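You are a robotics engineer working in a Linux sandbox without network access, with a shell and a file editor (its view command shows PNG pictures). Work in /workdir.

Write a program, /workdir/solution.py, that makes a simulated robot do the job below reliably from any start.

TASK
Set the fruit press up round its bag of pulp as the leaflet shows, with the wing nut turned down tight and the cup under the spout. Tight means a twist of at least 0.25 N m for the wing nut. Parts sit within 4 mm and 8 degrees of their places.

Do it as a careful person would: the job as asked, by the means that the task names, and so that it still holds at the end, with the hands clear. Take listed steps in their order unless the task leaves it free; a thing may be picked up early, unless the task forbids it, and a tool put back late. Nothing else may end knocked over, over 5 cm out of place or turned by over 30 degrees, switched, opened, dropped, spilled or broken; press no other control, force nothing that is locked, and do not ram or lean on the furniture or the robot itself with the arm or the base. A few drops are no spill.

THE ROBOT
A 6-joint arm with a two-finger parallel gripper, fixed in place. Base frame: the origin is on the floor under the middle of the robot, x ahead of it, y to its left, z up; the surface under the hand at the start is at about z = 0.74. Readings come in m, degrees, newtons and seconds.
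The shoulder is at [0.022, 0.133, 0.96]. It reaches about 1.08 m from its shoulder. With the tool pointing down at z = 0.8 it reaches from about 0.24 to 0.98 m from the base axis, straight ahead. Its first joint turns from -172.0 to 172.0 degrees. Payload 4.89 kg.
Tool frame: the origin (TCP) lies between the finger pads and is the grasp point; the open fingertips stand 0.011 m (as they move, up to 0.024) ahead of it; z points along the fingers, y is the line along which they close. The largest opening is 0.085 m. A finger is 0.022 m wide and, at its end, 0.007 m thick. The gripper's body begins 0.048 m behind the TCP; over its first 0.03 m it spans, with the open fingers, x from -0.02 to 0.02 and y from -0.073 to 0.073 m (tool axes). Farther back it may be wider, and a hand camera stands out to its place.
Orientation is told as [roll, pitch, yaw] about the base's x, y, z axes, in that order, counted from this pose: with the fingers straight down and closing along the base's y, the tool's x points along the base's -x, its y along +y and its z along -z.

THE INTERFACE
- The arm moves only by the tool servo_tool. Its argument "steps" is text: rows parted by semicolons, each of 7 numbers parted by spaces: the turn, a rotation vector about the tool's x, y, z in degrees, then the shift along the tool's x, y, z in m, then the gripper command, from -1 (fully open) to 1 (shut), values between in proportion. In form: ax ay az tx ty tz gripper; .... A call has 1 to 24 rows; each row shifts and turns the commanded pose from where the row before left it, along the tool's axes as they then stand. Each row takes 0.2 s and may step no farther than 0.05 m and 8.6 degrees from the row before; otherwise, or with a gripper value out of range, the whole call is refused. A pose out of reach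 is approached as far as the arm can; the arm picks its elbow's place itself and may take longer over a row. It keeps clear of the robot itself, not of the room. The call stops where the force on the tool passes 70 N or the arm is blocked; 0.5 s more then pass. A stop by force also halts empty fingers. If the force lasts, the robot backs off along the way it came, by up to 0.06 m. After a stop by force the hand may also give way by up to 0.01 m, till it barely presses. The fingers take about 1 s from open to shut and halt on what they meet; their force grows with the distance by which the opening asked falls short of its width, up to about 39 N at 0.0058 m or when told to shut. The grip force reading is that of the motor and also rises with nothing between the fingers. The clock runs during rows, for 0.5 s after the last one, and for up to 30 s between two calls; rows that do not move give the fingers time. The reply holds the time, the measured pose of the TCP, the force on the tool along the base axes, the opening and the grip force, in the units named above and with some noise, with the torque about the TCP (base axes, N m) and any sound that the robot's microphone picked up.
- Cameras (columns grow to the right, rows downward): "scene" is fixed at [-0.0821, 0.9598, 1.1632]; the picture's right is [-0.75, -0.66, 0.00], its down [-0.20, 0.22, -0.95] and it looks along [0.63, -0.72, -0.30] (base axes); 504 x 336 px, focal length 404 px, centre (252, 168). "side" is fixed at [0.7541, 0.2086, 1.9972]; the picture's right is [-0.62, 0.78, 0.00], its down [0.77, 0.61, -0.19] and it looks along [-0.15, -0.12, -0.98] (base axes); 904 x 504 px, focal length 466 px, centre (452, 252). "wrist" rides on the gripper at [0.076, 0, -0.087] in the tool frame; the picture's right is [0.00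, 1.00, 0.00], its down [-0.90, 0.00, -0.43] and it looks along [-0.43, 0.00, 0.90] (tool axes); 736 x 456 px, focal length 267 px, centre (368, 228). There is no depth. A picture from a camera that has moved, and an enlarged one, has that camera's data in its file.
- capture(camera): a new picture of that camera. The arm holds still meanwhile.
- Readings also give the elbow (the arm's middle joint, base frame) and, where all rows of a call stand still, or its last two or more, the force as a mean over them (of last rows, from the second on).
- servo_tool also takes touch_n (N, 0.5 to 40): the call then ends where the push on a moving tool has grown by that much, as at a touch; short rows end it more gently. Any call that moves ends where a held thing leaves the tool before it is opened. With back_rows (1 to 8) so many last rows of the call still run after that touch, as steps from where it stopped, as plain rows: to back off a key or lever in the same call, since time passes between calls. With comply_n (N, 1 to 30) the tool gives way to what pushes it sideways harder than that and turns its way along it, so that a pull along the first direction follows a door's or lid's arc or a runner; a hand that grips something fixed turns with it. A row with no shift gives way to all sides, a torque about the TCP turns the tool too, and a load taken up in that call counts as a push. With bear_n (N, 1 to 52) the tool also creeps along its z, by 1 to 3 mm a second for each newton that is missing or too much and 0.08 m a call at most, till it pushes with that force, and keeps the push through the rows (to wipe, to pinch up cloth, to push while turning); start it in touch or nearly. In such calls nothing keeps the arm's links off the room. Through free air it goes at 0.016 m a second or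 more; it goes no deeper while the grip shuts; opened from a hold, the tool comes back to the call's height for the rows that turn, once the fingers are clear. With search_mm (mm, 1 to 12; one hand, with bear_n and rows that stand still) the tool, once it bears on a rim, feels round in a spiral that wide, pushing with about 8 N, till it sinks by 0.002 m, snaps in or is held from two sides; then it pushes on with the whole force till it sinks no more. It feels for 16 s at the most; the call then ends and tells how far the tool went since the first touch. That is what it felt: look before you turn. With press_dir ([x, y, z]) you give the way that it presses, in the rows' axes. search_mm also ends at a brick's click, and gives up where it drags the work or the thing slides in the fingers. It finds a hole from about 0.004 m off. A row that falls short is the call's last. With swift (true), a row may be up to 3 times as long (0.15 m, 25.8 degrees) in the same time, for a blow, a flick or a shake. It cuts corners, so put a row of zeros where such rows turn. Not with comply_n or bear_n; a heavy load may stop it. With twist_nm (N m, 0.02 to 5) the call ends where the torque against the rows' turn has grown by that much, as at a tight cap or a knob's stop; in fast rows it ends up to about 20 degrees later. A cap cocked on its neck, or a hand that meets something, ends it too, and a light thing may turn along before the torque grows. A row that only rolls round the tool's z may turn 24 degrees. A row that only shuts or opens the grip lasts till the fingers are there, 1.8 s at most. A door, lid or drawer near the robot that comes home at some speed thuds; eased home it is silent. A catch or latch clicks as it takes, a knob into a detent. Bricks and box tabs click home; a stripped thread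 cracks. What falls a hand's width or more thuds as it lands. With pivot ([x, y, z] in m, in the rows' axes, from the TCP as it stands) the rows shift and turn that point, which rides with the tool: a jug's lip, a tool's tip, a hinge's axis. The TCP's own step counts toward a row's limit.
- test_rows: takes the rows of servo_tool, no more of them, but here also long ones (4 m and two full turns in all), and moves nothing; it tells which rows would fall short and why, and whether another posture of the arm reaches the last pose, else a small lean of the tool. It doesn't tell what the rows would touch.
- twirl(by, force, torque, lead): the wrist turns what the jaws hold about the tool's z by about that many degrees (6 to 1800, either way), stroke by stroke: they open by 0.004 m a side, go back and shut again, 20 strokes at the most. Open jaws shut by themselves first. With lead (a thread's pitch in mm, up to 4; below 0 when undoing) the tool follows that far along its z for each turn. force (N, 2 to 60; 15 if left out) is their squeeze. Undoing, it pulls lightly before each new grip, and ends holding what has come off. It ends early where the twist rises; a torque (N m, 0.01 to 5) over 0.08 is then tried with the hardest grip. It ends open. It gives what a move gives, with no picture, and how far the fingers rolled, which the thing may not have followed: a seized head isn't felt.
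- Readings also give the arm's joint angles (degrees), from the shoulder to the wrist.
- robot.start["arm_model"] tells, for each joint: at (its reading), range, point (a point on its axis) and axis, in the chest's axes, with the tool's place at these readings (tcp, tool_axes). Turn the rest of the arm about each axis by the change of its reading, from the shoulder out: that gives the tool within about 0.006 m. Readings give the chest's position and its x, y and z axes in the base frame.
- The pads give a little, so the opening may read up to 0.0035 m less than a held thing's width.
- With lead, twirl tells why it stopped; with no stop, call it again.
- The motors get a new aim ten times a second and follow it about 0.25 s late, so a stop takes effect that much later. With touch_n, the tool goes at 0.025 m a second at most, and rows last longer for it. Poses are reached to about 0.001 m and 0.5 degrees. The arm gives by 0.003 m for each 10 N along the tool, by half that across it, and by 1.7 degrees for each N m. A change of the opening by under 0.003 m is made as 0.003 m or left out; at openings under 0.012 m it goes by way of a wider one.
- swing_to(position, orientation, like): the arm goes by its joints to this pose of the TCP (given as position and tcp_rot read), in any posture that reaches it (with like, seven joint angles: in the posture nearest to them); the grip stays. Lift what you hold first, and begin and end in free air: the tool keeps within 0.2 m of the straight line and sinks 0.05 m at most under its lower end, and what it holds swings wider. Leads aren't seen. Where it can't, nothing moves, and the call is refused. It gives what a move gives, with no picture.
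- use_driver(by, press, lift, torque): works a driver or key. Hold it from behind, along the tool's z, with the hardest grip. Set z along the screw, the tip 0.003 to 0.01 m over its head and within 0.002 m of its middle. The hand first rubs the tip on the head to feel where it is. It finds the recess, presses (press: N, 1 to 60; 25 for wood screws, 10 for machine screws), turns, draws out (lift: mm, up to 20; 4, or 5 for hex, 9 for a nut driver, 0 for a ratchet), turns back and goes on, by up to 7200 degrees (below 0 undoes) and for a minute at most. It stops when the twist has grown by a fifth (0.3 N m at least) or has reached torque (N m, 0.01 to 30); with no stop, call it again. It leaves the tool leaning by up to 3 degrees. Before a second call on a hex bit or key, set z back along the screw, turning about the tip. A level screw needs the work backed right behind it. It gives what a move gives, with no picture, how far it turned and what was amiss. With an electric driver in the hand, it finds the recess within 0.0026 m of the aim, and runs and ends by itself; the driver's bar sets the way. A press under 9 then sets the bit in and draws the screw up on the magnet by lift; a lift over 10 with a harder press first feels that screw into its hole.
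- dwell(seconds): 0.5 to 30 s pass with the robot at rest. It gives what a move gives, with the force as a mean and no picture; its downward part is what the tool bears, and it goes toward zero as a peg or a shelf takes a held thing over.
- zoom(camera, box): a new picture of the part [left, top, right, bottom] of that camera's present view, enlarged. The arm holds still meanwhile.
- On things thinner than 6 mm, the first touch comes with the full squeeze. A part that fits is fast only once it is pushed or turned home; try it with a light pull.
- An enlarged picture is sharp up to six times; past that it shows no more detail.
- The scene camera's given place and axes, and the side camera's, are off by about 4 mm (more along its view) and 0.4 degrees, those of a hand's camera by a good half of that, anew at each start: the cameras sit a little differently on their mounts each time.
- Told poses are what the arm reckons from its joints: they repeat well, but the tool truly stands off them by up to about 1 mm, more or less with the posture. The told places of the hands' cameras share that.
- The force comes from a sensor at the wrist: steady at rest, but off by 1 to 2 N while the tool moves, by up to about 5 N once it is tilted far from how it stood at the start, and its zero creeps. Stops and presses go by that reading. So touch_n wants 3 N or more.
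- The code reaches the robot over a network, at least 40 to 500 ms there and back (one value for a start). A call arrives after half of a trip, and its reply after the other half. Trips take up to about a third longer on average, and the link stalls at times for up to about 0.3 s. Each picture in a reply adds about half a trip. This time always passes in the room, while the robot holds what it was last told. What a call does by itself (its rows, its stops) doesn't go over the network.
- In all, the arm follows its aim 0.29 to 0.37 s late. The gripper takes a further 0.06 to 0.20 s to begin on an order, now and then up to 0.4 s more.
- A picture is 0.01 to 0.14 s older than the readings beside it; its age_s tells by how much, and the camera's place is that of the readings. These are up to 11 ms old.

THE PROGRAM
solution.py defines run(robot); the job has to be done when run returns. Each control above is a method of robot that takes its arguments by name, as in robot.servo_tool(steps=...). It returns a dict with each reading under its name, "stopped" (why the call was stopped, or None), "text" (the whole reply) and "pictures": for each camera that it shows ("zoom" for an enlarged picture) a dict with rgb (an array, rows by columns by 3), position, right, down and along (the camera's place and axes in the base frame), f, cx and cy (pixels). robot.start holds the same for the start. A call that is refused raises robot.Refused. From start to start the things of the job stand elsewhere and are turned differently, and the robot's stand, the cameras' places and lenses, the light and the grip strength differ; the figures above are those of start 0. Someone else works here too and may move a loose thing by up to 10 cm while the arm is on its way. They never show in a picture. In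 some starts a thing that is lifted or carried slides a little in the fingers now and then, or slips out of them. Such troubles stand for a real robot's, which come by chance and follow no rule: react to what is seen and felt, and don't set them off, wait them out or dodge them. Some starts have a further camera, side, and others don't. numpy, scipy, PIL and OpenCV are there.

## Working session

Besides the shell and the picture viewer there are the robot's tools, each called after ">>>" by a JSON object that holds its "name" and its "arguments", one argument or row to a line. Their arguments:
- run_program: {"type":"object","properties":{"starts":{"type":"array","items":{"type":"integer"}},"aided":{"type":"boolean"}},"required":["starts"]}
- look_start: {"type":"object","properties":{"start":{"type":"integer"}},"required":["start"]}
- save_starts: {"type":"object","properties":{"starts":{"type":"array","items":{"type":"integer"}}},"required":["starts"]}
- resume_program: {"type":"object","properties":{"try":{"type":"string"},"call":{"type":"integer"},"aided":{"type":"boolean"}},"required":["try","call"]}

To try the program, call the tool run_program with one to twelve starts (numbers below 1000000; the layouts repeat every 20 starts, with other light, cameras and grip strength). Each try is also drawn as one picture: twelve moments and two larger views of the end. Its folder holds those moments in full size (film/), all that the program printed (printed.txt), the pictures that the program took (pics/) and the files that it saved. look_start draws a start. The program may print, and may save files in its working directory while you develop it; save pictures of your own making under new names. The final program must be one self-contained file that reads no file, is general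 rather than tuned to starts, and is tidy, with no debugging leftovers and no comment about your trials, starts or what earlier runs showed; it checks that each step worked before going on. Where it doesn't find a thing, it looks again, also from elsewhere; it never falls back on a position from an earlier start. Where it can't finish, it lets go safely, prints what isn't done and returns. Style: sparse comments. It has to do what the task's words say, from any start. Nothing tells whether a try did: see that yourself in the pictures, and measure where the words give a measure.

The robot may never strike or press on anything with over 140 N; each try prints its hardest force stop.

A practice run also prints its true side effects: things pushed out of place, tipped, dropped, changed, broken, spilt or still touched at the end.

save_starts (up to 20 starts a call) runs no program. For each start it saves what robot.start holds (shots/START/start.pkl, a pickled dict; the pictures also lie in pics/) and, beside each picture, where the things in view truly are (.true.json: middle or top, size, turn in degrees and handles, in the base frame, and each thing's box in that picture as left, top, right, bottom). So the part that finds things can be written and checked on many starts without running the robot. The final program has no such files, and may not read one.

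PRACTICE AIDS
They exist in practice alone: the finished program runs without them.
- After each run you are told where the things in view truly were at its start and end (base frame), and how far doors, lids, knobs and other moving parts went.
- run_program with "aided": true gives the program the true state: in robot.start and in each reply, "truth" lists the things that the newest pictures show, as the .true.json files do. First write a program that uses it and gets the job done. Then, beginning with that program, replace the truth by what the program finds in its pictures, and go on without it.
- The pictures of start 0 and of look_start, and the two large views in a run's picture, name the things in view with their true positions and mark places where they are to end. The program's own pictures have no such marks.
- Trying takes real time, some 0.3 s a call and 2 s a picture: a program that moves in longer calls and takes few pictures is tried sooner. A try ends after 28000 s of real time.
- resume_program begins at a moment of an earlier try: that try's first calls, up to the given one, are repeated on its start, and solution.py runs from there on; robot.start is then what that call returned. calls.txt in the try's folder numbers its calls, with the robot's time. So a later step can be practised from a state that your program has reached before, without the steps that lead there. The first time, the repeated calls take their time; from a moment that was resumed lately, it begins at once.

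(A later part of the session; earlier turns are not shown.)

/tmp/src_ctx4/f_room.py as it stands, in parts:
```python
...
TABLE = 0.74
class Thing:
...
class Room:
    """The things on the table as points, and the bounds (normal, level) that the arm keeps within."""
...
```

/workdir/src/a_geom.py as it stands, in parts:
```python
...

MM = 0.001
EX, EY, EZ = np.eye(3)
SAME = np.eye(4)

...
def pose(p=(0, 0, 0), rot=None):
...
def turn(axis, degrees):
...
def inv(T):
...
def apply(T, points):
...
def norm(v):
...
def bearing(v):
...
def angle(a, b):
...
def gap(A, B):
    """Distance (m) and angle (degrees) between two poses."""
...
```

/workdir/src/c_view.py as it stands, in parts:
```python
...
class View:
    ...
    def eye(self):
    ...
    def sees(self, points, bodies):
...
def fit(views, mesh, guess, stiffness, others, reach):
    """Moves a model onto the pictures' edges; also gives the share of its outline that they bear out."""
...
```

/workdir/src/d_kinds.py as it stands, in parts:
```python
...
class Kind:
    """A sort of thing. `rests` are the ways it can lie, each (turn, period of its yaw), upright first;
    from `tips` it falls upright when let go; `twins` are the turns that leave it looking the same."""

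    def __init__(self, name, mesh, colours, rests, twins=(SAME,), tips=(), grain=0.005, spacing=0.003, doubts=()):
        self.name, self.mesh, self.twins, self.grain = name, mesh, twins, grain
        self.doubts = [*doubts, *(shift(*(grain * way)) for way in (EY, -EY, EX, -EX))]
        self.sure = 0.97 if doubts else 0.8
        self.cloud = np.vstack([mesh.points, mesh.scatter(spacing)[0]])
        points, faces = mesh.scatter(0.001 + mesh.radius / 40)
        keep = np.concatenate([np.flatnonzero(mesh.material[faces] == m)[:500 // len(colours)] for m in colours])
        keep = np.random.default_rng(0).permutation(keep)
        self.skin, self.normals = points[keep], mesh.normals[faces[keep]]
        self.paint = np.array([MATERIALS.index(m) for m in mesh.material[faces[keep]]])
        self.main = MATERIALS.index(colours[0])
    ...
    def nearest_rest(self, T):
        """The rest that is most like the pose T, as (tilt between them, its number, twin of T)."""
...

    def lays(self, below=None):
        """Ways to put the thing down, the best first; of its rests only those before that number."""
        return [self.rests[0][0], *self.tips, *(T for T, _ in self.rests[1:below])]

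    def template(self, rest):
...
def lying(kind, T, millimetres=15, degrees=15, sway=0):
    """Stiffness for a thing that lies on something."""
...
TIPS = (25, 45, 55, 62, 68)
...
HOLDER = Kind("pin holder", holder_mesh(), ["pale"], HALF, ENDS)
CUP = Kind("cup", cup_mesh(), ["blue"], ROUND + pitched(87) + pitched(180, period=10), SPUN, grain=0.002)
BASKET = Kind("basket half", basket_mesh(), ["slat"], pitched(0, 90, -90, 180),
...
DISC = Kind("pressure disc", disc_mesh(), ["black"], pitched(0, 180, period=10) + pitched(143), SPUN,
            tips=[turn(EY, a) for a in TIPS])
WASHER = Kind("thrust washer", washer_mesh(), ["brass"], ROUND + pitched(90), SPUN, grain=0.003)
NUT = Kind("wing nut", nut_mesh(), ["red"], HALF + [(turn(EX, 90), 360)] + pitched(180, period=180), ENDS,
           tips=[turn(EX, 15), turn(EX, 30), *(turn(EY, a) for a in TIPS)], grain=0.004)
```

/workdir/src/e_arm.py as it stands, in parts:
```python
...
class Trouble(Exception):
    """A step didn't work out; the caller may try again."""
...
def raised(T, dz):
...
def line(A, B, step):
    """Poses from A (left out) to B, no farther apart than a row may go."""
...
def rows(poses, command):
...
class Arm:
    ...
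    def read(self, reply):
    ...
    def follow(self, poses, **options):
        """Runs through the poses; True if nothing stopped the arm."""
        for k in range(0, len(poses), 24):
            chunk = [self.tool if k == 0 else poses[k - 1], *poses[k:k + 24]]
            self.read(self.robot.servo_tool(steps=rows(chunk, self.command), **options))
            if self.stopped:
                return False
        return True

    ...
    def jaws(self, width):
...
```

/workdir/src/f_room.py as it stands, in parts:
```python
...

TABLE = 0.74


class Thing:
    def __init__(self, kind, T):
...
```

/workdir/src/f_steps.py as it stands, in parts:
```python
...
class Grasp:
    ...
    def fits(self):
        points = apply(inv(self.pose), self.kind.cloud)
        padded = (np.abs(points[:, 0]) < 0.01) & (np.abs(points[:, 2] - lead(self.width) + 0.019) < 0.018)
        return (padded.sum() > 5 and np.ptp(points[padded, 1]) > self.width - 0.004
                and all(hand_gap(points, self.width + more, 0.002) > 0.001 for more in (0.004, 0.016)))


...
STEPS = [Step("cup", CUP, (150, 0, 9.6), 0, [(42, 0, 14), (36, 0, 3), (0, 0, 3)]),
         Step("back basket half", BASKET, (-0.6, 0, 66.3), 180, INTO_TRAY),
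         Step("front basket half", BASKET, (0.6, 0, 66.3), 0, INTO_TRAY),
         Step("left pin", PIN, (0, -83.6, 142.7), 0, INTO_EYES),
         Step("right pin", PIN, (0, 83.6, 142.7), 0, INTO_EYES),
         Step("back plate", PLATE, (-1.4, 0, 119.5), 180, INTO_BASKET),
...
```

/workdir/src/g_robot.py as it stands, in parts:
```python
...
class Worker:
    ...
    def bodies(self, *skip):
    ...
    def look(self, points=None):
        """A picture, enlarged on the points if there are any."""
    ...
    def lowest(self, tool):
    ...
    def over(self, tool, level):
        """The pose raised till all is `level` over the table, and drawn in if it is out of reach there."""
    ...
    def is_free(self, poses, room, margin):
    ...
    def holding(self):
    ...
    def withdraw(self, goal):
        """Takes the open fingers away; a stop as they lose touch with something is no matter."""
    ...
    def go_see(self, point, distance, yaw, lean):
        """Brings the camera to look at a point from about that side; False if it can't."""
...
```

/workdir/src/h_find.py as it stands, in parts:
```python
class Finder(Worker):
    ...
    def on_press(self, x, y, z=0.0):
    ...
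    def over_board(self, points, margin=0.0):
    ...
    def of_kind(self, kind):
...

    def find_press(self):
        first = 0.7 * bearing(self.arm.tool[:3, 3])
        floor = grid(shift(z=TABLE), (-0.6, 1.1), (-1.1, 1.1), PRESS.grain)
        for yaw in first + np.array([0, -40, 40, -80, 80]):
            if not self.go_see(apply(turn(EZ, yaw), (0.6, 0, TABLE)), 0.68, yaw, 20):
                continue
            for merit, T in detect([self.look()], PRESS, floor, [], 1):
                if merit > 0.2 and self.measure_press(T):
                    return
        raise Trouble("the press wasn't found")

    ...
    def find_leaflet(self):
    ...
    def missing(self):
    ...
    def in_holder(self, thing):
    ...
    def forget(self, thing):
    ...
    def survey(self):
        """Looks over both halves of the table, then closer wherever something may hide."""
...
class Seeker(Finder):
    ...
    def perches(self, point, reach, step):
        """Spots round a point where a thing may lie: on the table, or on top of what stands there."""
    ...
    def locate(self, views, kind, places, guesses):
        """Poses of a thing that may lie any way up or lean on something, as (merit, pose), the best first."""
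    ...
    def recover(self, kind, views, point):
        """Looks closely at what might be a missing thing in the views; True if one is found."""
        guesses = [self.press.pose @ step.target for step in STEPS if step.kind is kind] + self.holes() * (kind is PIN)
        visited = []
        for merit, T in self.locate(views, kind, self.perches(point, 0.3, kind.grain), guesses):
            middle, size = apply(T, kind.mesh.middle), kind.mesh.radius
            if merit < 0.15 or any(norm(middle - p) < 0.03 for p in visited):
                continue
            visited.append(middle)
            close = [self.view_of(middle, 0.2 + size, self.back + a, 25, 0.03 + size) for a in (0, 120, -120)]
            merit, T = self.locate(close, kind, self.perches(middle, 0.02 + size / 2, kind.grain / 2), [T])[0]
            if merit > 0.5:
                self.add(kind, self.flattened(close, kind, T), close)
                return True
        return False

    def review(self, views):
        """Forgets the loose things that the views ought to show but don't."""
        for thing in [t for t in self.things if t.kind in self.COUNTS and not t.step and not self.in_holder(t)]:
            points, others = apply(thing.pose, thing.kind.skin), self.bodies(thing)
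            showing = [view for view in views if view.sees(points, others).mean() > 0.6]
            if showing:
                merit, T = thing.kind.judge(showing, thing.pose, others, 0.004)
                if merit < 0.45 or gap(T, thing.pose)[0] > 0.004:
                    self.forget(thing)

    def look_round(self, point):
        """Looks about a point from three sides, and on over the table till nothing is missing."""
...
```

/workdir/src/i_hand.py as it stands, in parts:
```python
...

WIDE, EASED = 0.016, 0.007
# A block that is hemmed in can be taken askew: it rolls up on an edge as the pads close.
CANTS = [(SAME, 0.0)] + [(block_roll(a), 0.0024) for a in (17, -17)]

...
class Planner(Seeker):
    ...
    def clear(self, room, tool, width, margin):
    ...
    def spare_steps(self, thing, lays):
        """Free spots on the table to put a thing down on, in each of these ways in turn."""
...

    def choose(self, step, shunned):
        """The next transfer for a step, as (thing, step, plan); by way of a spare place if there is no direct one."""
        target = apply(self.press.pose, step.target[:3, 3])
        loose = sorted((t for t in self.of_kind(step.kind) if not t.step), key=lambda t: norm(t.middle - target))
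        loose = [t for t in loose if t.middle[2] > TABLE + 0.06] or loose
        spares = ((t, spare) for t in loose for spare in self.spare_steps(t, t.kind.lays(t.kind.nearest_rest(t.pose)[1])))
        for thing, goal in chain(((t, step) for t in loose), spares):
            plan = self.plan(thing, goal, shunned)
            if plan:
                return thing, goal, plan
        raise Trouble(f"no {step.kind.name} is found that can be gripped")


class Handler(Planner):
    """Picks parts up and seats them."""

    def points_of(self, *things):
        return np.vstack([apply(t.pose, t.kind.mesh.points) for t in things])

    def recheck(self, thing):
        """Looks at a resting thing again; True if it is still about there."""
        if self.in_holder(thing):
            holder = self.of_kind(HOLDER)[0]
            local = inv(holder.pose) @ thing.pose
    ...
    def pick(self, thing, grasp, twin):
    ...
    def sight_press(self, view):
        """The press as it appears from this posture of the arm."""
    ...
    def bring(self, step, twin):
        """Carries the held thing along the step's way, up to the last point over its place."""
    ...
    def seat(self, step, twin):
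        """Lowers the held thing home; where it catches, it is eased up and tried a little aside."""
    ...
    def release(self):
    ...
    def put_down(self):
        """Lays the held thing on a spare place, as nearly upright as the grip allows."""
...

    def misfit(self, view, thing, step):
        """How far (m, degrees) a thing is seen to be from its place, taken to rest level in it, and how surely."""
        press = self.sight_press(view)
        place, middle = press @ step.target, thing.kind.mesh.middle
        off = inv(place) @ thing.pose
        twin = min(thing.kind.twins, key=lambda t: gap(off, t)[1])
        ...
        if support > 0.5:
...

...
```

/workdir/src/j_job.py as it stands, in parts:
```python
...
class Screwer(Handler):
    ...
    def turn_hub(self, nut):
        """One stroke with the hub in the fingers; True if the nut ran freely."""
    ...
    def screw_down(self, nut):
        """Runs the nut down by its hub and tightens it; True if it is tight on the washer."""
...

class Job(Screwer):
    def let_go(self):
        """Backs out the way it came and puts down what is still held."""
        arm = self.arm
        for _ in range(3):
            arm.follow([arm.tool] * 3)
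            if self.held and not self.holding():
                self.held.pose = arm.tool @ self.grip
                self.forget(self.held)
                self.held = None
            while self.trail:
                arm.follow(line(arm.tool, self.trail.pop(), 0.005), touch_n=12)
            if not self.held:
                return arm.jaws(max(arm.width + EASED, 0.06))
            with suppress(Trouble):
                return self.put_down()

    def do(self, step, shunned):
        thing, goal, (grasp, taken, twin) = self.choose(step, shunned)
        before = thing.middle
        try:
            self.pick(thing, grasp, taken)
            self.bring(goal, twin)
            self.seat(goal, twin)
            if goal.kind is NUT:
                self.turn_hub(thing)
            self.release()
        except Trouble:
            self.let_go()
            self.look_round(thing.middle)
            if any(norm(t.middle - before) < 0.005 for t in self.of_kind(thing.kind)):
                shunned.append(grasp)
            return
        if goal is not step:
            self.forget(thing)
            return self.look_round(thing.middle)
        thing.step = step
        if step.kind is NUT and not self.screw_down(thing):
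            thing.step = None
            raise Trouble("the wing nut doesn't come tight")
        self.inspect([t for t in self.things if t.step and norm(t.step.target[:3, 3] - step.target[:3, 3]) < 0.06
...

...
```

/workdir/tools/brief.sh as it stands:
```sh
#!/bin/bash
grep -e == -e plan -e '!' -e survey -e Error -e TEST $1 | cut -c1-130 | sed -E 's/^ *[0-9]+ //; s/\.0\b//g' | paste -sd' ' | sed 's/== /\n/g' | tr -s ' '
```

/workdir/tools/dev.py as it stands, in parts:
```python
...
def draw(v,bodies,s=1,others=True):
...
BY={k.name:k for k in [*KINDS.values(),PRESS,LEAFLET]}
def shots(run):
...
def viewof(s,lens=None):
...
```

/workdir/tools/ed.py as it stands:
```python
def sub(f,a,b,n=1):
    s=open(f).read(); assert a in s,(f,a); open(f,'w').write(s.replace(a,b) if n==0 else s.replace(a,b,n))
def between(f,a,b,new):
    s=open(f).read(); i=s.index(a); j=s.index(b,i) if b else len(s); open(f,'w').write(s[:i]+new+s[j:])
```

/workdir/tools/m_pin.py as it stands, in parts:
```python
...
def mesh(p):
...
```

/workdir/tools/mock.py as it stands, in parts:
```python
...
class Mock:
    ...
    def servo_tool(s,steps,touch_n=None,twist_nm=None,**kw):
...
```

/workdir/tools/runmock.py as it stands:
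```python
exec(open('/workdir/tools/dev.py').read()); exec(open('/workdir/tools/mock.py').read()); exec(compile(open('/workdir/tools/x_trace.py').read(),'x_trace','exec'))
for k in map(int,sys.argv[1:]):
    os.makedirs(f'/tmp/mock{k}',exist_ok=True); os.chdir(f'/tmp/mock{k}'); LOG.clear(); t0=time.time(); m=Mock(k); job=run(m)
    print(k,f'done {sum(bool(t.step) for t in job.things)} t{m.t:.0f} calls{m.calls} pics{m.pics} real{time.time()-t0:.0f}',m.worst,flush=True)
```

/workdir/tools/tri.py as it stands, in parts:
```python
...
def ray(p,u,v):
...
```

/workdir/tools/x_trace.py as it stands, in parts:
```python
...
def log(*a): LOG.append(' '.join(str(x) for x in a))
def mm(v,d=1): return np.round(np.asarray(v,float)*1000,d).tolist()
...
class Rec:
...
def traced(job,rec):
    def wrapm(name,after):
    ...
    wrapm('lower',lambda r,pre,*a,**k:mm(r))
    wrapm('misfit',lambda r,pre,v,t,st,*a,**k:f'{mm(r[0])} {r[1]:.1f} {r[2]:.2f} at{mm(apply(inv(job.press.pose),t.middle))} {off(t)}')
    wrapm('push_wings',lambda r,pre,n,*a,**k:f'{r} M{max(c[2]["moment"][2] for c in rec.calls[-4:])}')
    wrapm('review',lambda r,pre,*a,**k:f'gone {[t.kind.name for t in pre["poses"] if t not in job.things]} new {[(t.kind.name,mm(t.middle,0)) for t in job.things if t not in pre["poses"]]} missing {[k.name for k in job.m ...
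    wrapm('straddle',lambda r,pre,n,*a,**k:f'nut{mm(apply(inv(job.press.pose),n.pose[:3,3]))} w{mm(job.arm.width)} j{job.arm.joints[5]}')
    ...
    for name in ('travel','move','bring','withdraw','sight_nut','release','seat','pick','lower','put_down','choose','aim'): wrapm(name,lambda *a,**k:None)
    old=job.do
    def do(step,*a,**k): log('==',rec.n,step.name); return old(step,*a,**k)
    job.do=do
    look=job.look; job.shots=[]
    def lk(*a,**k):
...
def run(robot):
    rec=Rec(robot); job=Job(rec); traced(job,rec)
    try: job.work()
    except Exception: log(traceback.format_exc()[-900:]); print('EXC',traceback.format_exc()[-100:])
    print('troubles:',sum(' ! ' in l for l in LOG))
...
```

```bash
cd /workdir; export OMP_NUM_THREADS=1; sed -i 's/self.width + more, 0.002) > 0.001 for more/self.width + more, 0.002) > 0.0005 for more/' src/f_steps.py; (timeout 500 python3 tools/runmock.py 13 0 & timeout 500 python3 tools/runmock.py 17 1; wait); for k in 13 17; do tools/brief.sh /tmp/mock$k/log.txt; done
```

```text
troubles: 0
17 done 14 t641 calls274 pics77 real121 (np.float64(-0.0035), 'wing nut', 267)
troubles: 0
13 done 14 t640 calls274 pics76 real177 (np.float64(-0.0035), 'wing nut', 267)
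troubles: 0
1 done 14 t652 calls278 pics77 real116 (np.float64(-0.0035), 'wing nut', 271)
EXC ep.kind.name} is found that can be gripped")
Trouble: no pressure disc is found that can be gripped

troubles: 5
0 done 11 t925 calls311 pics129 real226 (np.float64(0.0009), 'half moon plate', 108)
survey missing [] lens [-0,0,-0.1][0,0,0] press [448, -442.4, 740] -44.6 leaf 1 
29 cup plan w56.2 at[0, 0, 31] bite8 lean 0/0 0.1s 
51 back basket half plan w10.1 at[70, 0, 78] bite11 lean 20/20 0.3s 
69 front basket half plan w10.1 at[70, 0, 78] bite11 lean 20/20 0.1s 
88 left pin plan w21.8 at[0, 0, 20] bite5 lean 0/0 0.1s 
108 right pin plan w21.8 at[0, 0, 20] bite5 lean 0/0 0.0s 
127 back plate plan w15 at[31, -15, 19] bite4 lean 20/20 5.6s 
145 front plate plan w15 at[31, -21, 19] bite6.5 lean 10/10 5.4s 
164 left lower block plan w20 at[30, 0, 10] bite3 lean 20/10 69.8s 
183 right lower block plan w20 at[23, 0, 10] bite3 lean 15/15 8.8s 
203 back upper block plan w20 at[30, 0, 10] bite6 lean 10/10 5.8s 
222 front upper block plan w20 at[30, 0, 10] bite6 lean 10/10 5.6s 
242 pressure disc plan w34 at[0, 0, 12] bite4 lean 0/0 0.1s 
262 thrust washer plan w38 at[0, 0, 5] bite3 lean 0/0 0.1s 
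281 wing nut plan w32 at[0, 0, 13] bite8 lean 0/0 0.1s
survey missing [] lens [-0,0,-0.1][0,0,0] press [644.3, 55, 740] 0.3 leaf 1 
33 cup plan w56.2 at[0, 0, 31] bite8 lean 0/0 0.1s 
54 back basket half plan w10.1 at[70, 0, 78] bite11 lean 20/20 0.3s 
72 front basket half plan w10.1 at[70, 0, 78] bite11 lean 20/20 0.1s 
90 left pin plan w21.8 at[0, 0, 20] bite5 lean 0/0 0.1s 
109 right pin plan w21.8 at[0, 0, 20] bite5 lean 0/0 0.0s 
128 back plate plan w15 at[31, -21, 19] bite6.5 lean 10/10 6.1s 
146 front plate plan w15 at[31, 21, 19] bite6.5 lean 10/10 4.7s 
164 left lower block plan w20 at[30, 0, 10] bite3 lean 10/10 10.1s 
184 right lower block plan w20 at[-23, 0, 10] bite3 lean 15/15 9.6s 
204 back upper block plan w20 at[30, 0, 10] bite6 lean 10/10 5.6s 
224 front upper block plan w20 at[30, 0, 10] bite6 lean 10/10 6.2s 
244 pressure disc plan w34 at[0, 0, 12] bite4 lean 0/0 0.1s 
264 thrust washer plan w38 at[0, 0, 5] bite3 lean 0/0 0.1s 
284 wing nut plan w32 at[0, 0, 13] bite8 lean 0/0 0.1s
```

```bash
cd /workdir; tools/brief.sh /tmp/mock0/log.txt; grep -n -B6 -A3 '!' /tmp/mock0/log.txt | cut -c1-200 | head -90
```

```text
survey missing [] lens [0,0.1,-0.1][0,-0,-0] press [630.9, 96.4, 740] 0.1 leaf 1 
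34 cup plan w56.2 at[0, 0, 31] bite8 lean 0/0 0.0s 
55 back basket half plan w10.1 at[70, 0, 78] bite11 lean 20/20 0.1s 
74 front basket half plan w10.1 at[70, 0, 78] bite11 lean 20/20 0.1s 
92 left pin plan w21.8 at[0, 0, 20] bite5 lean 0/0 0.0s 
112 right pin plan w21.8 at[0, 0, 20] bite5 lean 0/0 0.0s 
132 back plate plan w15 at[31, 15, 19] bite4 lean 20/20 4.1s 
152 front plate plan w15 at[31, -21, 19] bite6.5 lean 10/10 4.8s 
172 left lower block plan w20 at[23, 0, 10] bite3 lean 15/15 7.7s 
191 right lower block plan w20 at[-23, 0, 10] bite3 lean 15/15 7.8s 
210 back upper block plan w20 at[30, 0, 10] bite6 lean 10/10 5.2s 
229 front upper block plan w20 at[30, 0, 10] bite6 lean 10/10 4.7s 
249 pressure disc plan w34 at[0, 0, 12] bite4 lean 10/10 0.0s ! 257 pick Trouble the pressure disc isn't in the fingers 
282 pressure disc plan w34 at[0, 0, 12] bite4 lean 10/10 0.0s ! 289 pick Trouble the pressure disc isn't in the fingers 
314 pressure disc plan w34 at[-6, 0, 12] bite4 lean 10/10 0.0s ! 321 pick Trouble the pressure disc isn't in the fingers 
346 pressure disc plan w34 at[6, 0, 12] bite4 lean 10/10 0.0s ! 353 pick Trouble the pressure disc isn't in the fingers 
544 pressure disc ! 544 choose Trouble no pressure disc is found that can be gripped
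123-  246 lower 0.1
124-  249 misfit 0.2 0.1 0.80 at[-24.5, 0.2, 174.8] 
125-  249 misfit 0.0 0.0 0.71 at[24.5, 0.0, 174.8] 
126-== 249 pressure disc
127-  249 plan w34.0 at[0.0, 0.0, 12.0] bite4.0 lean 10/10 0.0s
128-  254 recheck True [-0.0,0.0,0.0][-0.0,-0.0,4.8]
129:  ! 257 pick Trouble the pressure disc isn't in the fingers
130-  271 review gone [] new [] missing ['pressure disc']
131-== 282 pressure disc
132-  282 plan w34.0 at[0.0, 0.0, 12.0] bite4.0 lean 10/10 0.0s
133-  286 recheck True [-0.0,-0.1,0.0][-0.0,0.0,0.1]
134:  ! 289 pick Trouble the pressure disc isn't in the fingers
135-  303 review gone [] new [] missing ['pressure disc']
136-== 314 pressure disc
137-  314 plan w34.0 at[-6.0, 0.0, 12.0] bite4.0 lean 10/10 0.0s
138-  318 recheck True [0.0,-0.1,0.0][-0.0,0.0,0.2]
139:  ! 321 pick Trouble the pressure disc isn't in the fingers
140-  335 review gone [] new [] missing ['pressure disc']
141-== 346 pressure disc
142-  346 plan w34.0 at[6.0, 0.0, 12.0] bite4.0 lean 10/10 0.0s
143-  350 recheck True [0.0,-0.1,0.0][-0.0,0.0,0.2]
144:  ! 353 pick Trouble the pressure disc isn't in the fingers
145-  367 review gone [] new [] missing ['pressure disc']
146-  388 review gone [] new [] missing ['pressure disc']
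147-  410 review gone [] new [] missing ['pressure disc']
--
151-  500 review gone [] new [] missing ['pressure disc']
152-  511 review gone [] new [] missing ['pressure disc']
153-  522 review gone [] new [] missing ['pressure disc']
154-  533 review gone [] new [] missing ['pressure disc']
155-  544 review gone [] new [] missing ['pressure disc']
156-== 544 pressure disc
157:  ! 544 choose Trouble no pressure disc is found that can be gripped
158-Traceback (most recent call last):
159-  File "x_trace", line 63, in run
160-  File "/workdir/src/j_job.py", line 145, in work
```

```bash
cd /workdir; export OMP_NUM_THREADS=1; python3 - <<'E'
exec(open('tools/ed.py').read())
sub('src/f_steps.py',"self.width + more, 0.002) > 0.0005 for more in (0.004, 0.016))","self.width + more, 0.002) > 0.001 for more in (0.005, 0.016))")
E
cat > tools/seek.py <<'E'
# seek.py run kind n1,n2,.. : runs the fallen-part search on recorded pictures
exec(open('/workdir/tools/dev.py').read())
run_,kind,ns=sys.argv[1],BY[sys.argv[2]],[int(x) for x in sys.argv[3].split(',')]
S,d=shots(run_); ss=[S[n] for n in ns]; views=[viewof(s) for s in ss]
job=Job.__new__(Job); job.things=[Thing(BY[n],T) for n,T in ss[-1]['things']]; job.press=job.things[0]
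if ss[-1]['held'] is not None: job.things.pop(ss[-1]['held'])
v=views[0]; ray=v.camera[:3,2]; p=v.eye+ray*(TABLE-v.eye[2])/ray[2]
t0=time.time(); places=job.perches(p,0.3,kind.grain); t1=time.time()
found=job.locate(views,kind,places,[]); print('t',t1-t0,time.time()-t1,[k.name for k in job.missing()])
for m,T in found: print(f'{m:.2f}',np.round(apply(T,kind.mesh.middle)*1000,1),'rest',np.round(kind.nearest_rest(T)[0],1),kind.nearest_rest(T)[1])
ims=[draw(v,[(kind.mesh,found[0][1])]) for v in views[:4]]
cv2.imwrite('/workdir/v/m.png',np.vstack([np.hstack((ims+[ims[0]*0]*3)[k:k+2]) for k in range(0,len(ims),2)]) if len({i.shape for i in ims})==1 else ims[0])
E
python3 - <<'E'
exec(open('/workdir/tools/dev.py').read())
for r in ('015_start6','015_start8','015_start10','015_start16'):
    S,d=shots(r); print(r,[(n,len(s['things']),s['held']) for n,s in S.items()][8:60] if r!='015_start16' else '')
E
grep -n -e '!' -e review -e STOP runs/015_start16/log.txt | cut -c1-200 | head -20; grep -n -e '!' runs/015_start{6,8,10}/log.txt | cut -c1-160
```

```text
015_start6 [(30, 10, None), (34, 17, None), (43, 17, 14), (45, 17, 14), (47, 17, 14), (52, 17, None), (56, 17, None), (67, 16, None), (70, 16, None), (74, 16, None), (78, 16, None), (87, 16, 10), (89, 16, 10), (94, 16, None)]
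015_start8 [(30, 10, None), (34, 17, None), (42, 17, 14), (44, 17, 14), (46, 17, 14), (51, 17, None), (55, 17, None), (63, 17, 11), (65, 17, 11), (70, 17, None), (73, 17, None), (82, 17, 10), (84, 17, 10), (89, 17, None), (94, 17, None), (104, 16, None), (108, 16, None), (116, 16, 15), (118, 16, 15), (123, 16, None)]
015_start10 [(30, 11, None), (34, 17, None), (42, 17, 14), (44, 17, 14), (46, 17, 14), (51, 17, None), (55, 17, None), (60, 17, None), (63, 17, None), (68, 17, None), (71, 17, None), (80, 17, 16), (82, 17, 16), (87, 17, None), (91, 17, None), (100, 17, 15), (102, 17, 15), (107, 17, None), (112, 17, None), (120, 17, 13), (122, 17, 13), (126, 17, 13), (130, 17, 13), (134, 17, 13), (138, 17, 13), (142, 17, 13), (146, 17, 13), (150, 17, 13), (154, 17, 13), (158, 17, 13), (169, 17, 13), (173, 17, 13), (177, 17, 13), (181, 17, 13), (185, 17, 13), (189, 17, 13), (193, 17, 13), (197, 17, 13), (201, 17, 13), (205, 17, 13), (214, 17, 13), (218, 17, 13), (222, 17, 13), (226, 17, 13), (230, 17, 13), (234, 17, 13), (238, 17, 13), (242, 17, 13), (246, 17, 13), (250, 17, 13), (259, 17, 13), (266, 17, None)]
015_start16 
58:    137 t318 {} STOP row 5: the held thing left the tool; the commande z 220.7 F [0.1, -0.3, 0.0] M [0.02, 0.01, -0.04] w 0.0
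59:  ! 137 move Trouble the arm stopped in row 5: the held thing left the tool; the commanded pose is now the measured one
60:  142 review gone [] new [('half moon plate', [658.0, -418.0, 753.0])] missing []
64:  ! 146 pick Trouble the half moon plate has moved
65:  151 review gone ['half moon plate'] new [('half moon plate', [763.0, -339.0, 753.0])] missing []
112:    241 t565 {} STOP row 13: the held thing left the tool; the command z 292.2 F [0.9, 0.3, 0.2] M [-0.05, 0.13, 0.0] w 0.0 heard=thud
113:  ! 241 move Trouble the arm stopped in row 13: the held thing left the tool; the commanded pose is now the measured one
114:  246 review gone [] new [('press block', [604.0, -498.0, 750.0])] missing []
177:    462 t1088 {'twist_nm': 0.15} STOP row 10: the torque grew by the amount asked; the  z 243.0 F [1.3, 1.1, 0.5] M [-0.12, 0.19, -0.19] w 31.9
runs/015_start6/log.txt:19:  ! 62 move Trouble the arm stopped in row 5: the held thing left the tool; the commanded pose is now the measured one
runs/015_start6/log.txt:34:  ! 94 choose Trouble no basket half is found that can be gripped
runs/015_start8/log.txt:40:  ! 99 move Trouble the arm stopped in row 21: the held thing left the tool; the commanded pose is now the measured one
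runs/015_start8/log.txt:53:  ! 123 choose Trouble no locking pin is found that can be gripped
runs/015_start10/log.txt:17:  ! 55 pick Trouble the basket half has moved
runs/015_start10/log.txt:22:  ! 63 pick Trouble the basket half has moved
runs/015_start10/log.txt:81:  ! 161 seat Trouble the left pin doesn't go home
runs/015_start10/log.txt:112:  ! 208 seat Trouble the spare place doesn't go home
runs/015_start10/log.txt:143:  ! 253 seat Trouble the spare place doesn't go home
runs/015_start10/log.txt:161:  ! 289 pick Trouble the locking pin has moved
runs/015_start10/log.txt:166:  ! 297 pick Trouble the locking pin has moved
runs/015_start10/log.txt:171:  ! 305 pick Trouble the locking pin has moved
runs/015_start10/log.txt:176:  ! 313 pick Trouble the locking pin has moved
runs/015_start10/log.txt:181:  ! 321 pick Trouble the locking pin has moved
runs/015_start10/log.txt:196:  ! 348 pick Trouble the locking pin has moved
runs/015_start10/log.txt:201:  ! 357 pick Trouble the locking pin has moved
runs/015_start10/log.txt:206:  ! 366 pick Trouble the locking pin has moved
runs/015_start10/log.txt:211:  ! 375 pick Trouble the locking pin has moved
runs/015_start10/log.txt:216:  ! 384 pick Trouble the locking pin has moved
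runs/015_start10/log.txt:221:  ! 393 pick Trouble the locking pin has moved
runs/015_start10/log.txt:226:  ! 402 pick Trouble the locking pin has moved
runs/015_start10/log.txt:231:  ! 411 pick Trouble the locking pin has moved
```

```bash
cd /workdir; export OMP_NUM_THREADS=1; python3 tools/seek.py 015_start6 'basket half' 67,70,74; cp v/m.png v/a.png;  python3 tools/seek.py 015_start8 'locking pin' 104; cp v/m.png v/b.png
```

```text
t 0.07230782508850098 20.609570503234863 ['basket half']
0.82 [408.4 201.  774.8] rest 2.0 1
0.82 [408.4 201.  774.8] rest 2.0 1
0.81 [408.5 201.  774.8] rest 2.0 1
0.73 [408.4 201.2 774.9] rest 2.0 1
0.73 [408.4 201.2 774.9] rest 2.0 1
0.73 [408.4 201.2 774.9] rest 2.0 1
t 0.173112154006958 3.443892478942871 ['locking pin']
0.80 [597.5 -25.2 747.7] rest 22.4 1
0.69 [578.1 -66.4 765.2] rest 6.4 0
0.68 [578.2 -65.6 764.3] rest 9.6 0
0.52 [601.7 -24.2 740.6] rest 5.3 1
0.48 [587.6 315.6 744.2] rest 6.3 1
0.42 [607.1 -28.4 763.1] rest 27.9 0
```

View /workdir/v/a.png

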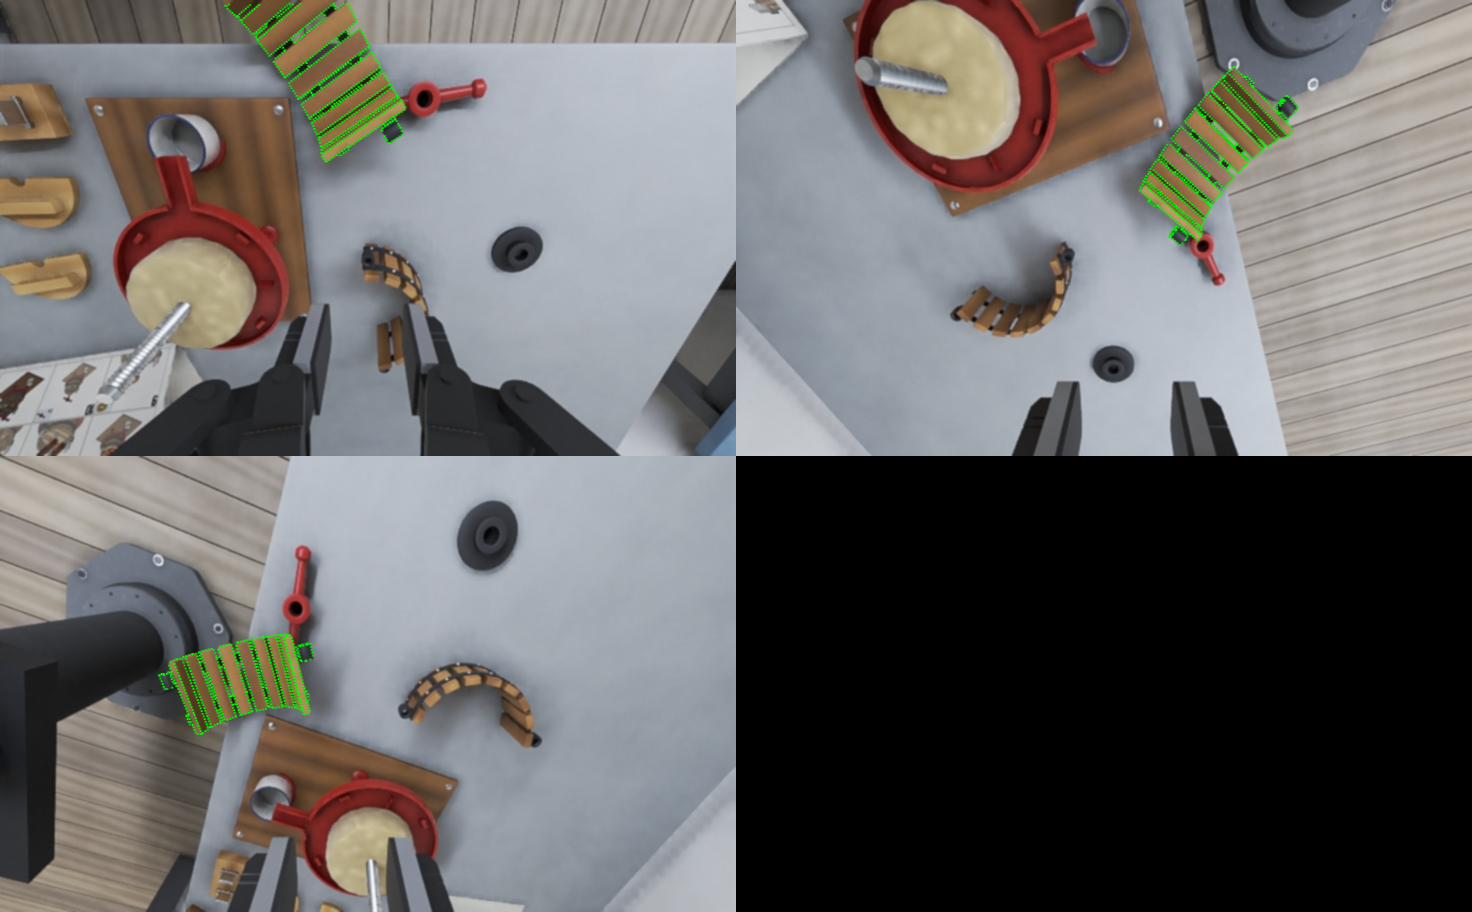

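View /workdir/v/b.png

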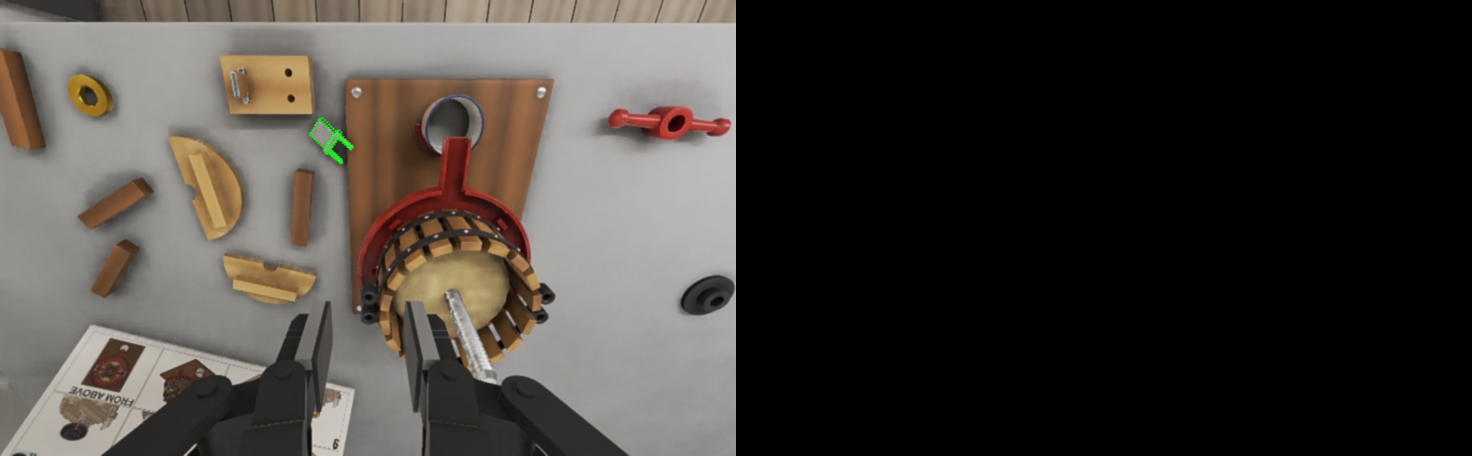

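```bash
cd /workdir; export OMP_NUM_THREADS=1; python3 - <<'E'
exec(open('tools/ed.py').read())
# --- choose: strays on the press first
between('src/i_hand.py','    def choose(self, step, shunned):','\n\nclass Handler','''    def choose(self, step, shunned):
        """The next transfer for a step, as (thing, step, plan). What lies astray on the press goes first;
        a thing that can't go straight to the step's place goes to a spare one."""
        target = apply(self.press.pose, step.target[:3, 3])
        strays = [t for t in self.loose() if t.middle[2] > TABLE + 0.06 and self.over_board(t.middle)]
        fitting = sorted((t for t in self.loose() if t.kind is step.kind), key=lambda t: norm(t.middle - target))
        things = sorted(strays, key=lambda t: -t.middle[2]) or fitting
        direct = [(t, step) for t in things if t in fitting and len(strays) < 2]
        spares = ((t, spare) for t in things for spare in self.spare_steps(t, t.kind.lays(t.pose)))
        for thing, goal in chain(direct, spares):
            plan = self.plan(thing, goal, shunned)
            if plan:
                return thing, goal, plan
        raise Trouble(f"no {(things[0] if things else step).kind.name} is found that can be gripped")
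''')
sub('src/d_kinds.py','''    def lays(self, below=None):
        """Ways to put the thing down, the best first; of its rests only those before that number."""
        return [self.rests[0][0], *self.tips, *(T for T, _ in self.rests[1:below])]
''','''    def lays(self, T=None):
        """Ways to put the thing down, the best first; from a pose T only those that bring it on."""
        end = None if T is None else self.nearest_rest(T)[1] + (apply(T, self.mesh.points)[:, 2].min() > TABLE + 0.005)
        return [self.rests[0][0], *self.tips, *(rest for rest, _ in self.rests[1:end])]

    def miss(self, T, place):
        """How far (m, degrees) the thing at T is from a place."""
        off, middle = inv(place) @ T, self.mesh.middle
        turned = angle(off[:3, 2], EZ) if self.spins else min(gap(off, twin)[1] for twin in self.twins)
        return norm(apply(off, middle) - middle), turned
''')
sub('src/d_kinds.py','''    from `tips` it falls upright when let go; `twins` are the turns that leave it looking the same."""

    def __init__(self, name, mesh, colours, rests, twins=(SAME,), tips=(), grain=0.005, spacing=0.003, doubts=()):
        self.name, self.mesh, self.twins, self.grain = name, mesh, twins, grain
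''','''    from `tips` it falls upright when let go; `twins` are the turns that leave it looking the same;
    one that `spins` may have any yaw in its place."""

    def __init__(self, name, mesh, colours, rests, twins=(SAME,), tips=(), spins=False,
                 grain=0.005, spacing=0.003, doubts=()):
        self.name, self.mesh, self.twins, self.spins, self.grain = name, mesh, twins, spins, grain
''')
sub('src/d_kinds.py','SPUN, grain=0.002)','SPUN, spins=True, grain=0.002)')
sub('src/d_kinds.py','tips=[turn(EY, a) for a in TIPS])','tips=[turn(EY, a) for a in TIPS], spins=True)')
sub('src/d_kinds.py','SPUN, grain=0.003)','SPUN, spins=True, grain=0.003)')
sub('src/d_kinds.py','for a in TIPS)], grain=0.004)','for a in TIPS)], spins=True, grain=0.004)')
sub('src/f_room.py','TABLE = 0.74\n\n\n','')
sub('src/a_geom.py','MM = 0.001\n','MM = 0.001\nTABLE = 0.74\n')
between('src/i_hand.py','    def misfit(self, view, thing, step):',None,'''    def misfit(self, view, thing):
        """How far (m, degrees) a placed thing is seen to be off, taken to rest level, and how surely."""
        kind, press = thing.kind, self.sight_press(view)
        place = press @ thing.step.target
        off = inv(place) @ thing.pose
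        guess = place @ (turn(EZ, bearing(off[:3, 0])) if kind.spins else min(kind.twins, key=lambda t: gap(off, t)[1]))
        guess[:2, 3] += (thing.middle - apply(guess, kind.mesh.middle))[:2]
        T, support = fit([view], kind.mesh, guess, lying(kind, guess, 3, 4), self.bodies(thing), 0.004)
        if support > 0.5:
            thing.pose = self.press.pose @ inv(press) @ T
        return *kind.miss(T, place), support

    def inspect(self, things):
        """Looks at placed things; those that aren't seen in their places are looked for anew."""
        view = self.look(np.vstack([self.points_of(*things), self.points_of(self.press)[::40]]))
        for thing in things:
            if view.sees(apply(thing.pose, thing.kind.skin), self.bodies(thing)).mean() > 0.2:
                off, turned, support = self.misfit(view, thing)
                if off > NEAR or turned > ASKEW or support < 0.4:
                    self.forget(thing)
''')
sub('src/i_hand.py','WIDE, EASED = 0.016, 0.007\n','WIDE, EASED = 0.016, 0.007\nNEAR, ASKEW = 0.0034, 6.5\n')
sub('src/h_find.py','''    def find_press(self):''','''    def loose(self):
        return [t for t in self.things if t.kind in self.COUNTS and not t.step]

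    def find_press(self):''')
sub('src/h_find.py',"[t for t in self.things if t.kind in self.COUNTS and not t.step and not self.in_holder(t)]","[t for t in self.loose() if not self.in_holder(t)]")
sub('src/h_find.py','''            merit, T = self.locate(close, kind, self.perches(middle, 0.02 + size / 2, kind.grain / 2), [T])[0]
''','''            merit, T = self.locate(close, kind, self.perches(middle, 0.02 + size / 2, kind.grain / 2), [T])[0]
''')
between('src/j_job.py','class Job(Screwer):',None,'''class Job(Screwer):
    def __init__(self, robot):
        super().__init__(robot)
        self.shunned = []

    def undone(self):
        return [step for step in STEPS if all(t.step is not step for t in self.things)]

    def let_go(self):
        """Backs out the way it came and puts down what is still held."""
        arm = self.arm
        for _ in range(3):
            arm.follow([arm.tool] * 3)
            if self.held and not self.holding():
                self.held.pose = arm.tool @ self.grip
                self.forget(self.held)
                self.held = None
            while self.trail:
                arm.follow(line(arm.tool, self.trail.pop(), 0.005), touch_n=12)
            if not self.held:
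                return arm.jaws(max(arm.width + EASED, 0.06))
            with suppress(Trouble):
                return self.put_down()
        self.set_down()

    def set_down(self):
        """Lowers the held thing onto whatever is under it and lets go."""
        arm, thing = self.arm, self.held
        arm.follow(line(arm.tool, raised(arm.tool, TABLE - self.lowest(arm.tool)), 0.005), touch_n=4)
        self.release()
        self.forget(thing)

    def check_press(self):
        """Looks whether the cup and the newest layers are still in their places."""
        placed = sorted((t for t in self.things if t.step), key=lambda t: STEPS.index(t.step))
        newest = [t for t in placed[1:] if t.kind is placed[-1].kind and t.kind is not NUT]
        for things, x in ((newest, 0), (placed[:1], 0.15)):
            if things and self.go_see(self.on_press(x, 0, things[0].middle[2] - TABLE), 0.36, self.back, 20):
                self.inspect(things)
        for thing in newest:
            if any(s.kind is thing.kind and s.target[2, 3] < thing.step.target[2, 3] for s in self.undone()):
                thing.step = None

    def in_place(self, step):
        """A loose thing that lies in a step's place already, or None."""
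        place = self.press.pose @ step.target
        for thing in self.loose():
            if thing.kind is step.kind:
                up = np.clip(thing.pose[2, 3] - place[2, 3], 0, step.slack) if step.kind is NUT else 0
                off, turned = thing.kind.miss(thing.pose, raised(place, up))
                if off < NEAR and turned < ASKEW:
                    return thing
        return None

    def transfer(self, step):
        """Takes one thing to the step's place or to a spare one."""
        thing, goal, (grasp, taken, twin) = self.choose(step, self.shunned)
        before = thing.middle
        try:
            self.pick(thing, grasp, taken)
            self.bring(goal, twin)
            self.seat(goal, twin)
            if goal.kind is NUT:
                self.turn_hub(thing)
            self.release()
        except Trouble:
            self.let_go()
            self.look_round(thing.middle)
            if any(norm(t.middle - before) < 0.005 for t in self.of_kind(thing.kind)):
                self.shunned.append(grasp)
            if self.over_board(thing.middle, 0.06):
                self.check_press()
            return
        if goal is not step:
            self.forget(thing)
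            return self.look_round(thing.middle)
        thing.step = step
        if step.kind is not NUT:
            self.inspect([t for t in self.things if t.step and gap(t.step.target, step.target)[0] < 0.06
                          and t.step.target[2, 3] == step.target[2, 3]])

    def advance(self, step):
        """One attempt at a step."""
        if self.missing():
            self.look_round(self.on_press(0, 0))
        thing = self.in_place(step)
        if thing:
            thing.step = step
        else:
            self.transfer(step)
        for nut in self.of_kind(NUT):
            if nut.step is step and not self.screw_down(nut):
                self.forget(nut)
        if not self.undone():
            self.check_press()

    def work(self):
        self.find_press()
        self.find_leaflet()
        self.survey()
        tries, troubles = Counter(), 0
        while self.undone():
            step = self.undone()[0]
            tries[step] += 1
            if tries[step] > 12:
                raise Trouble(f"the {step.name} doesn't get into its place")
            try:
                self.advance(step)
            except Trouble:
                troubles += 1
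                if troubles > 4:
                    raise
                self.let_go()
                self.shunned.clear()
                for thing in [t for t in self.loose() if t.kind is step.kind and not self.in_holder(t)]:
                    self.forget(thing)

    def stand_clear(self):
        if self.held or self.trail:
            self.let_go()
        above = self.over(self.arm.tool, 0.33)
        if above is not None and self.is_free(line(self.arm.tool, above, 0.02)[1:], Room(self.things, []), 0.001):
            self.withdraw(above)


def run(robot):
    job = Job(robot)
    try:
        job.work()
    except (Trouble, robot.Refused) as trouble:
        print(f"Stopped: {trouble}.")
    with suppress(Trouble, robot.Refused):
        job.stand_clear()
    left = ", ".join(step.name for step in job.undone())
    print(f"Not done: {left}." if left else "The press is set up, its wing nut tight and the cup under the spout.")
''')
sub('src/e_arm.py','''            self.read(self.robot.servo_tool(steps=rows(chunk, self.command), **options))
''','''            self.read(self.robot.servo_tool(steps=rows(chunk, self.command), **options))
''')
# tracer
sub('tools/x_trace.py',"lambda r,pre,v,t,st,*a,**k:f'{mm(r[0])}","lambda r,pre,v,t,*a,**k:f'{t.kind.name[:6]} {mm(r[0])}")
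sub('tools/x_trace.py',"""    old=job.do
    def do(step,*a,**k): log('==',rec.n,step.name); return old(step,*a,**k)
    job.do=do
""","""    old=job.advance
    def do(step,*a,**k): log('==',rec.n,step.name); return old(step,*a,**k)
    job.advance=do
    def desc(kind,T): r=kind.nearest_rest(T); return f'{mm(apply(inv(job.press.pose)@T,kind.mesh.middle),0)}r{r[1]}+{r[0]:.0f}'.replace(' ','').replace('.0','')
    wrapm('locate',lambda r,pre,v,kind,*a,**k:f'{kind.name[:9]} '+' '.join(f'{m:.2f}{desc(kind,T)}' for m,T in r[:1]+[x for x in r[1:] if gap(x[1],r[0][1])[0]>.004][:2])+f' {time.time()-pre["t"]:.0f}s')
    wrapm('recover',lambda r,pre,kind,*a,**k:f'{r} '+(desc(kind,job.things[-1].pose)+off(job.things[-1]) if r else ''))
    wrapm('in_place',lambda r,pre,*a,**k:r and 'yes')
""")
sub('tools/x_trace.py',"""    try: job.work()
""","""    for h in HOOKS: h(job,rec)
    try: job.work(); job.stand_clear()
""")
sub('tools/x_trace.py',"LOG=[]\n","LOG=[]; HOOKS=[]\n")
sub('tools/x_trace.py',"""f'gone {[t.kind.name for t in pre["poses"] if t not in job.things]} new {[(t.kind.name,mm(t.middle,0)) for t in job.things if t not in pre["poses"]]} missing {[k.name for k in job.missing()]}')""","""(lambda g:g and f'gone {g}')([t.kind.name for t in pre["poses"] if t not in job.things]))""")
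E
cat tools/build.py; grep -n "in_holder\|def forget" src/*.py | head -20
```

```text
import sys,glob
src=''.join(open(f).read() for f in sorted(glob.glob('/workdir/src/*.py'))).rstrip()+'\n'
for f in sys.argv[1:]: src+='\n\n'+open(f).read()
open('/workdir/solution.py','w').write(src)
src/h_find.py:70:    def in_holder(self, thing):
src/h_find.py:79:    def forget(self, thing):
src/h_find.py:80:        pins = [t for t in self.things if thing.kind is HOLDER and self.in_holder(t)]
src/h_find.py:172:        for thing in [t for t in self.loose() if not self.in_holder(t)]:
src/i_hand.py:146:        if self.in_holder(thing):
src/i_hand.py:169:            self.forget(self.of_kind(HOLDER)[0] if self.in_holder(thing) else thing)
src/j_job.py:203:                for thing in [t for t in self.loose() if t.kind is step.kind and not self.in_holder(t)]:
```

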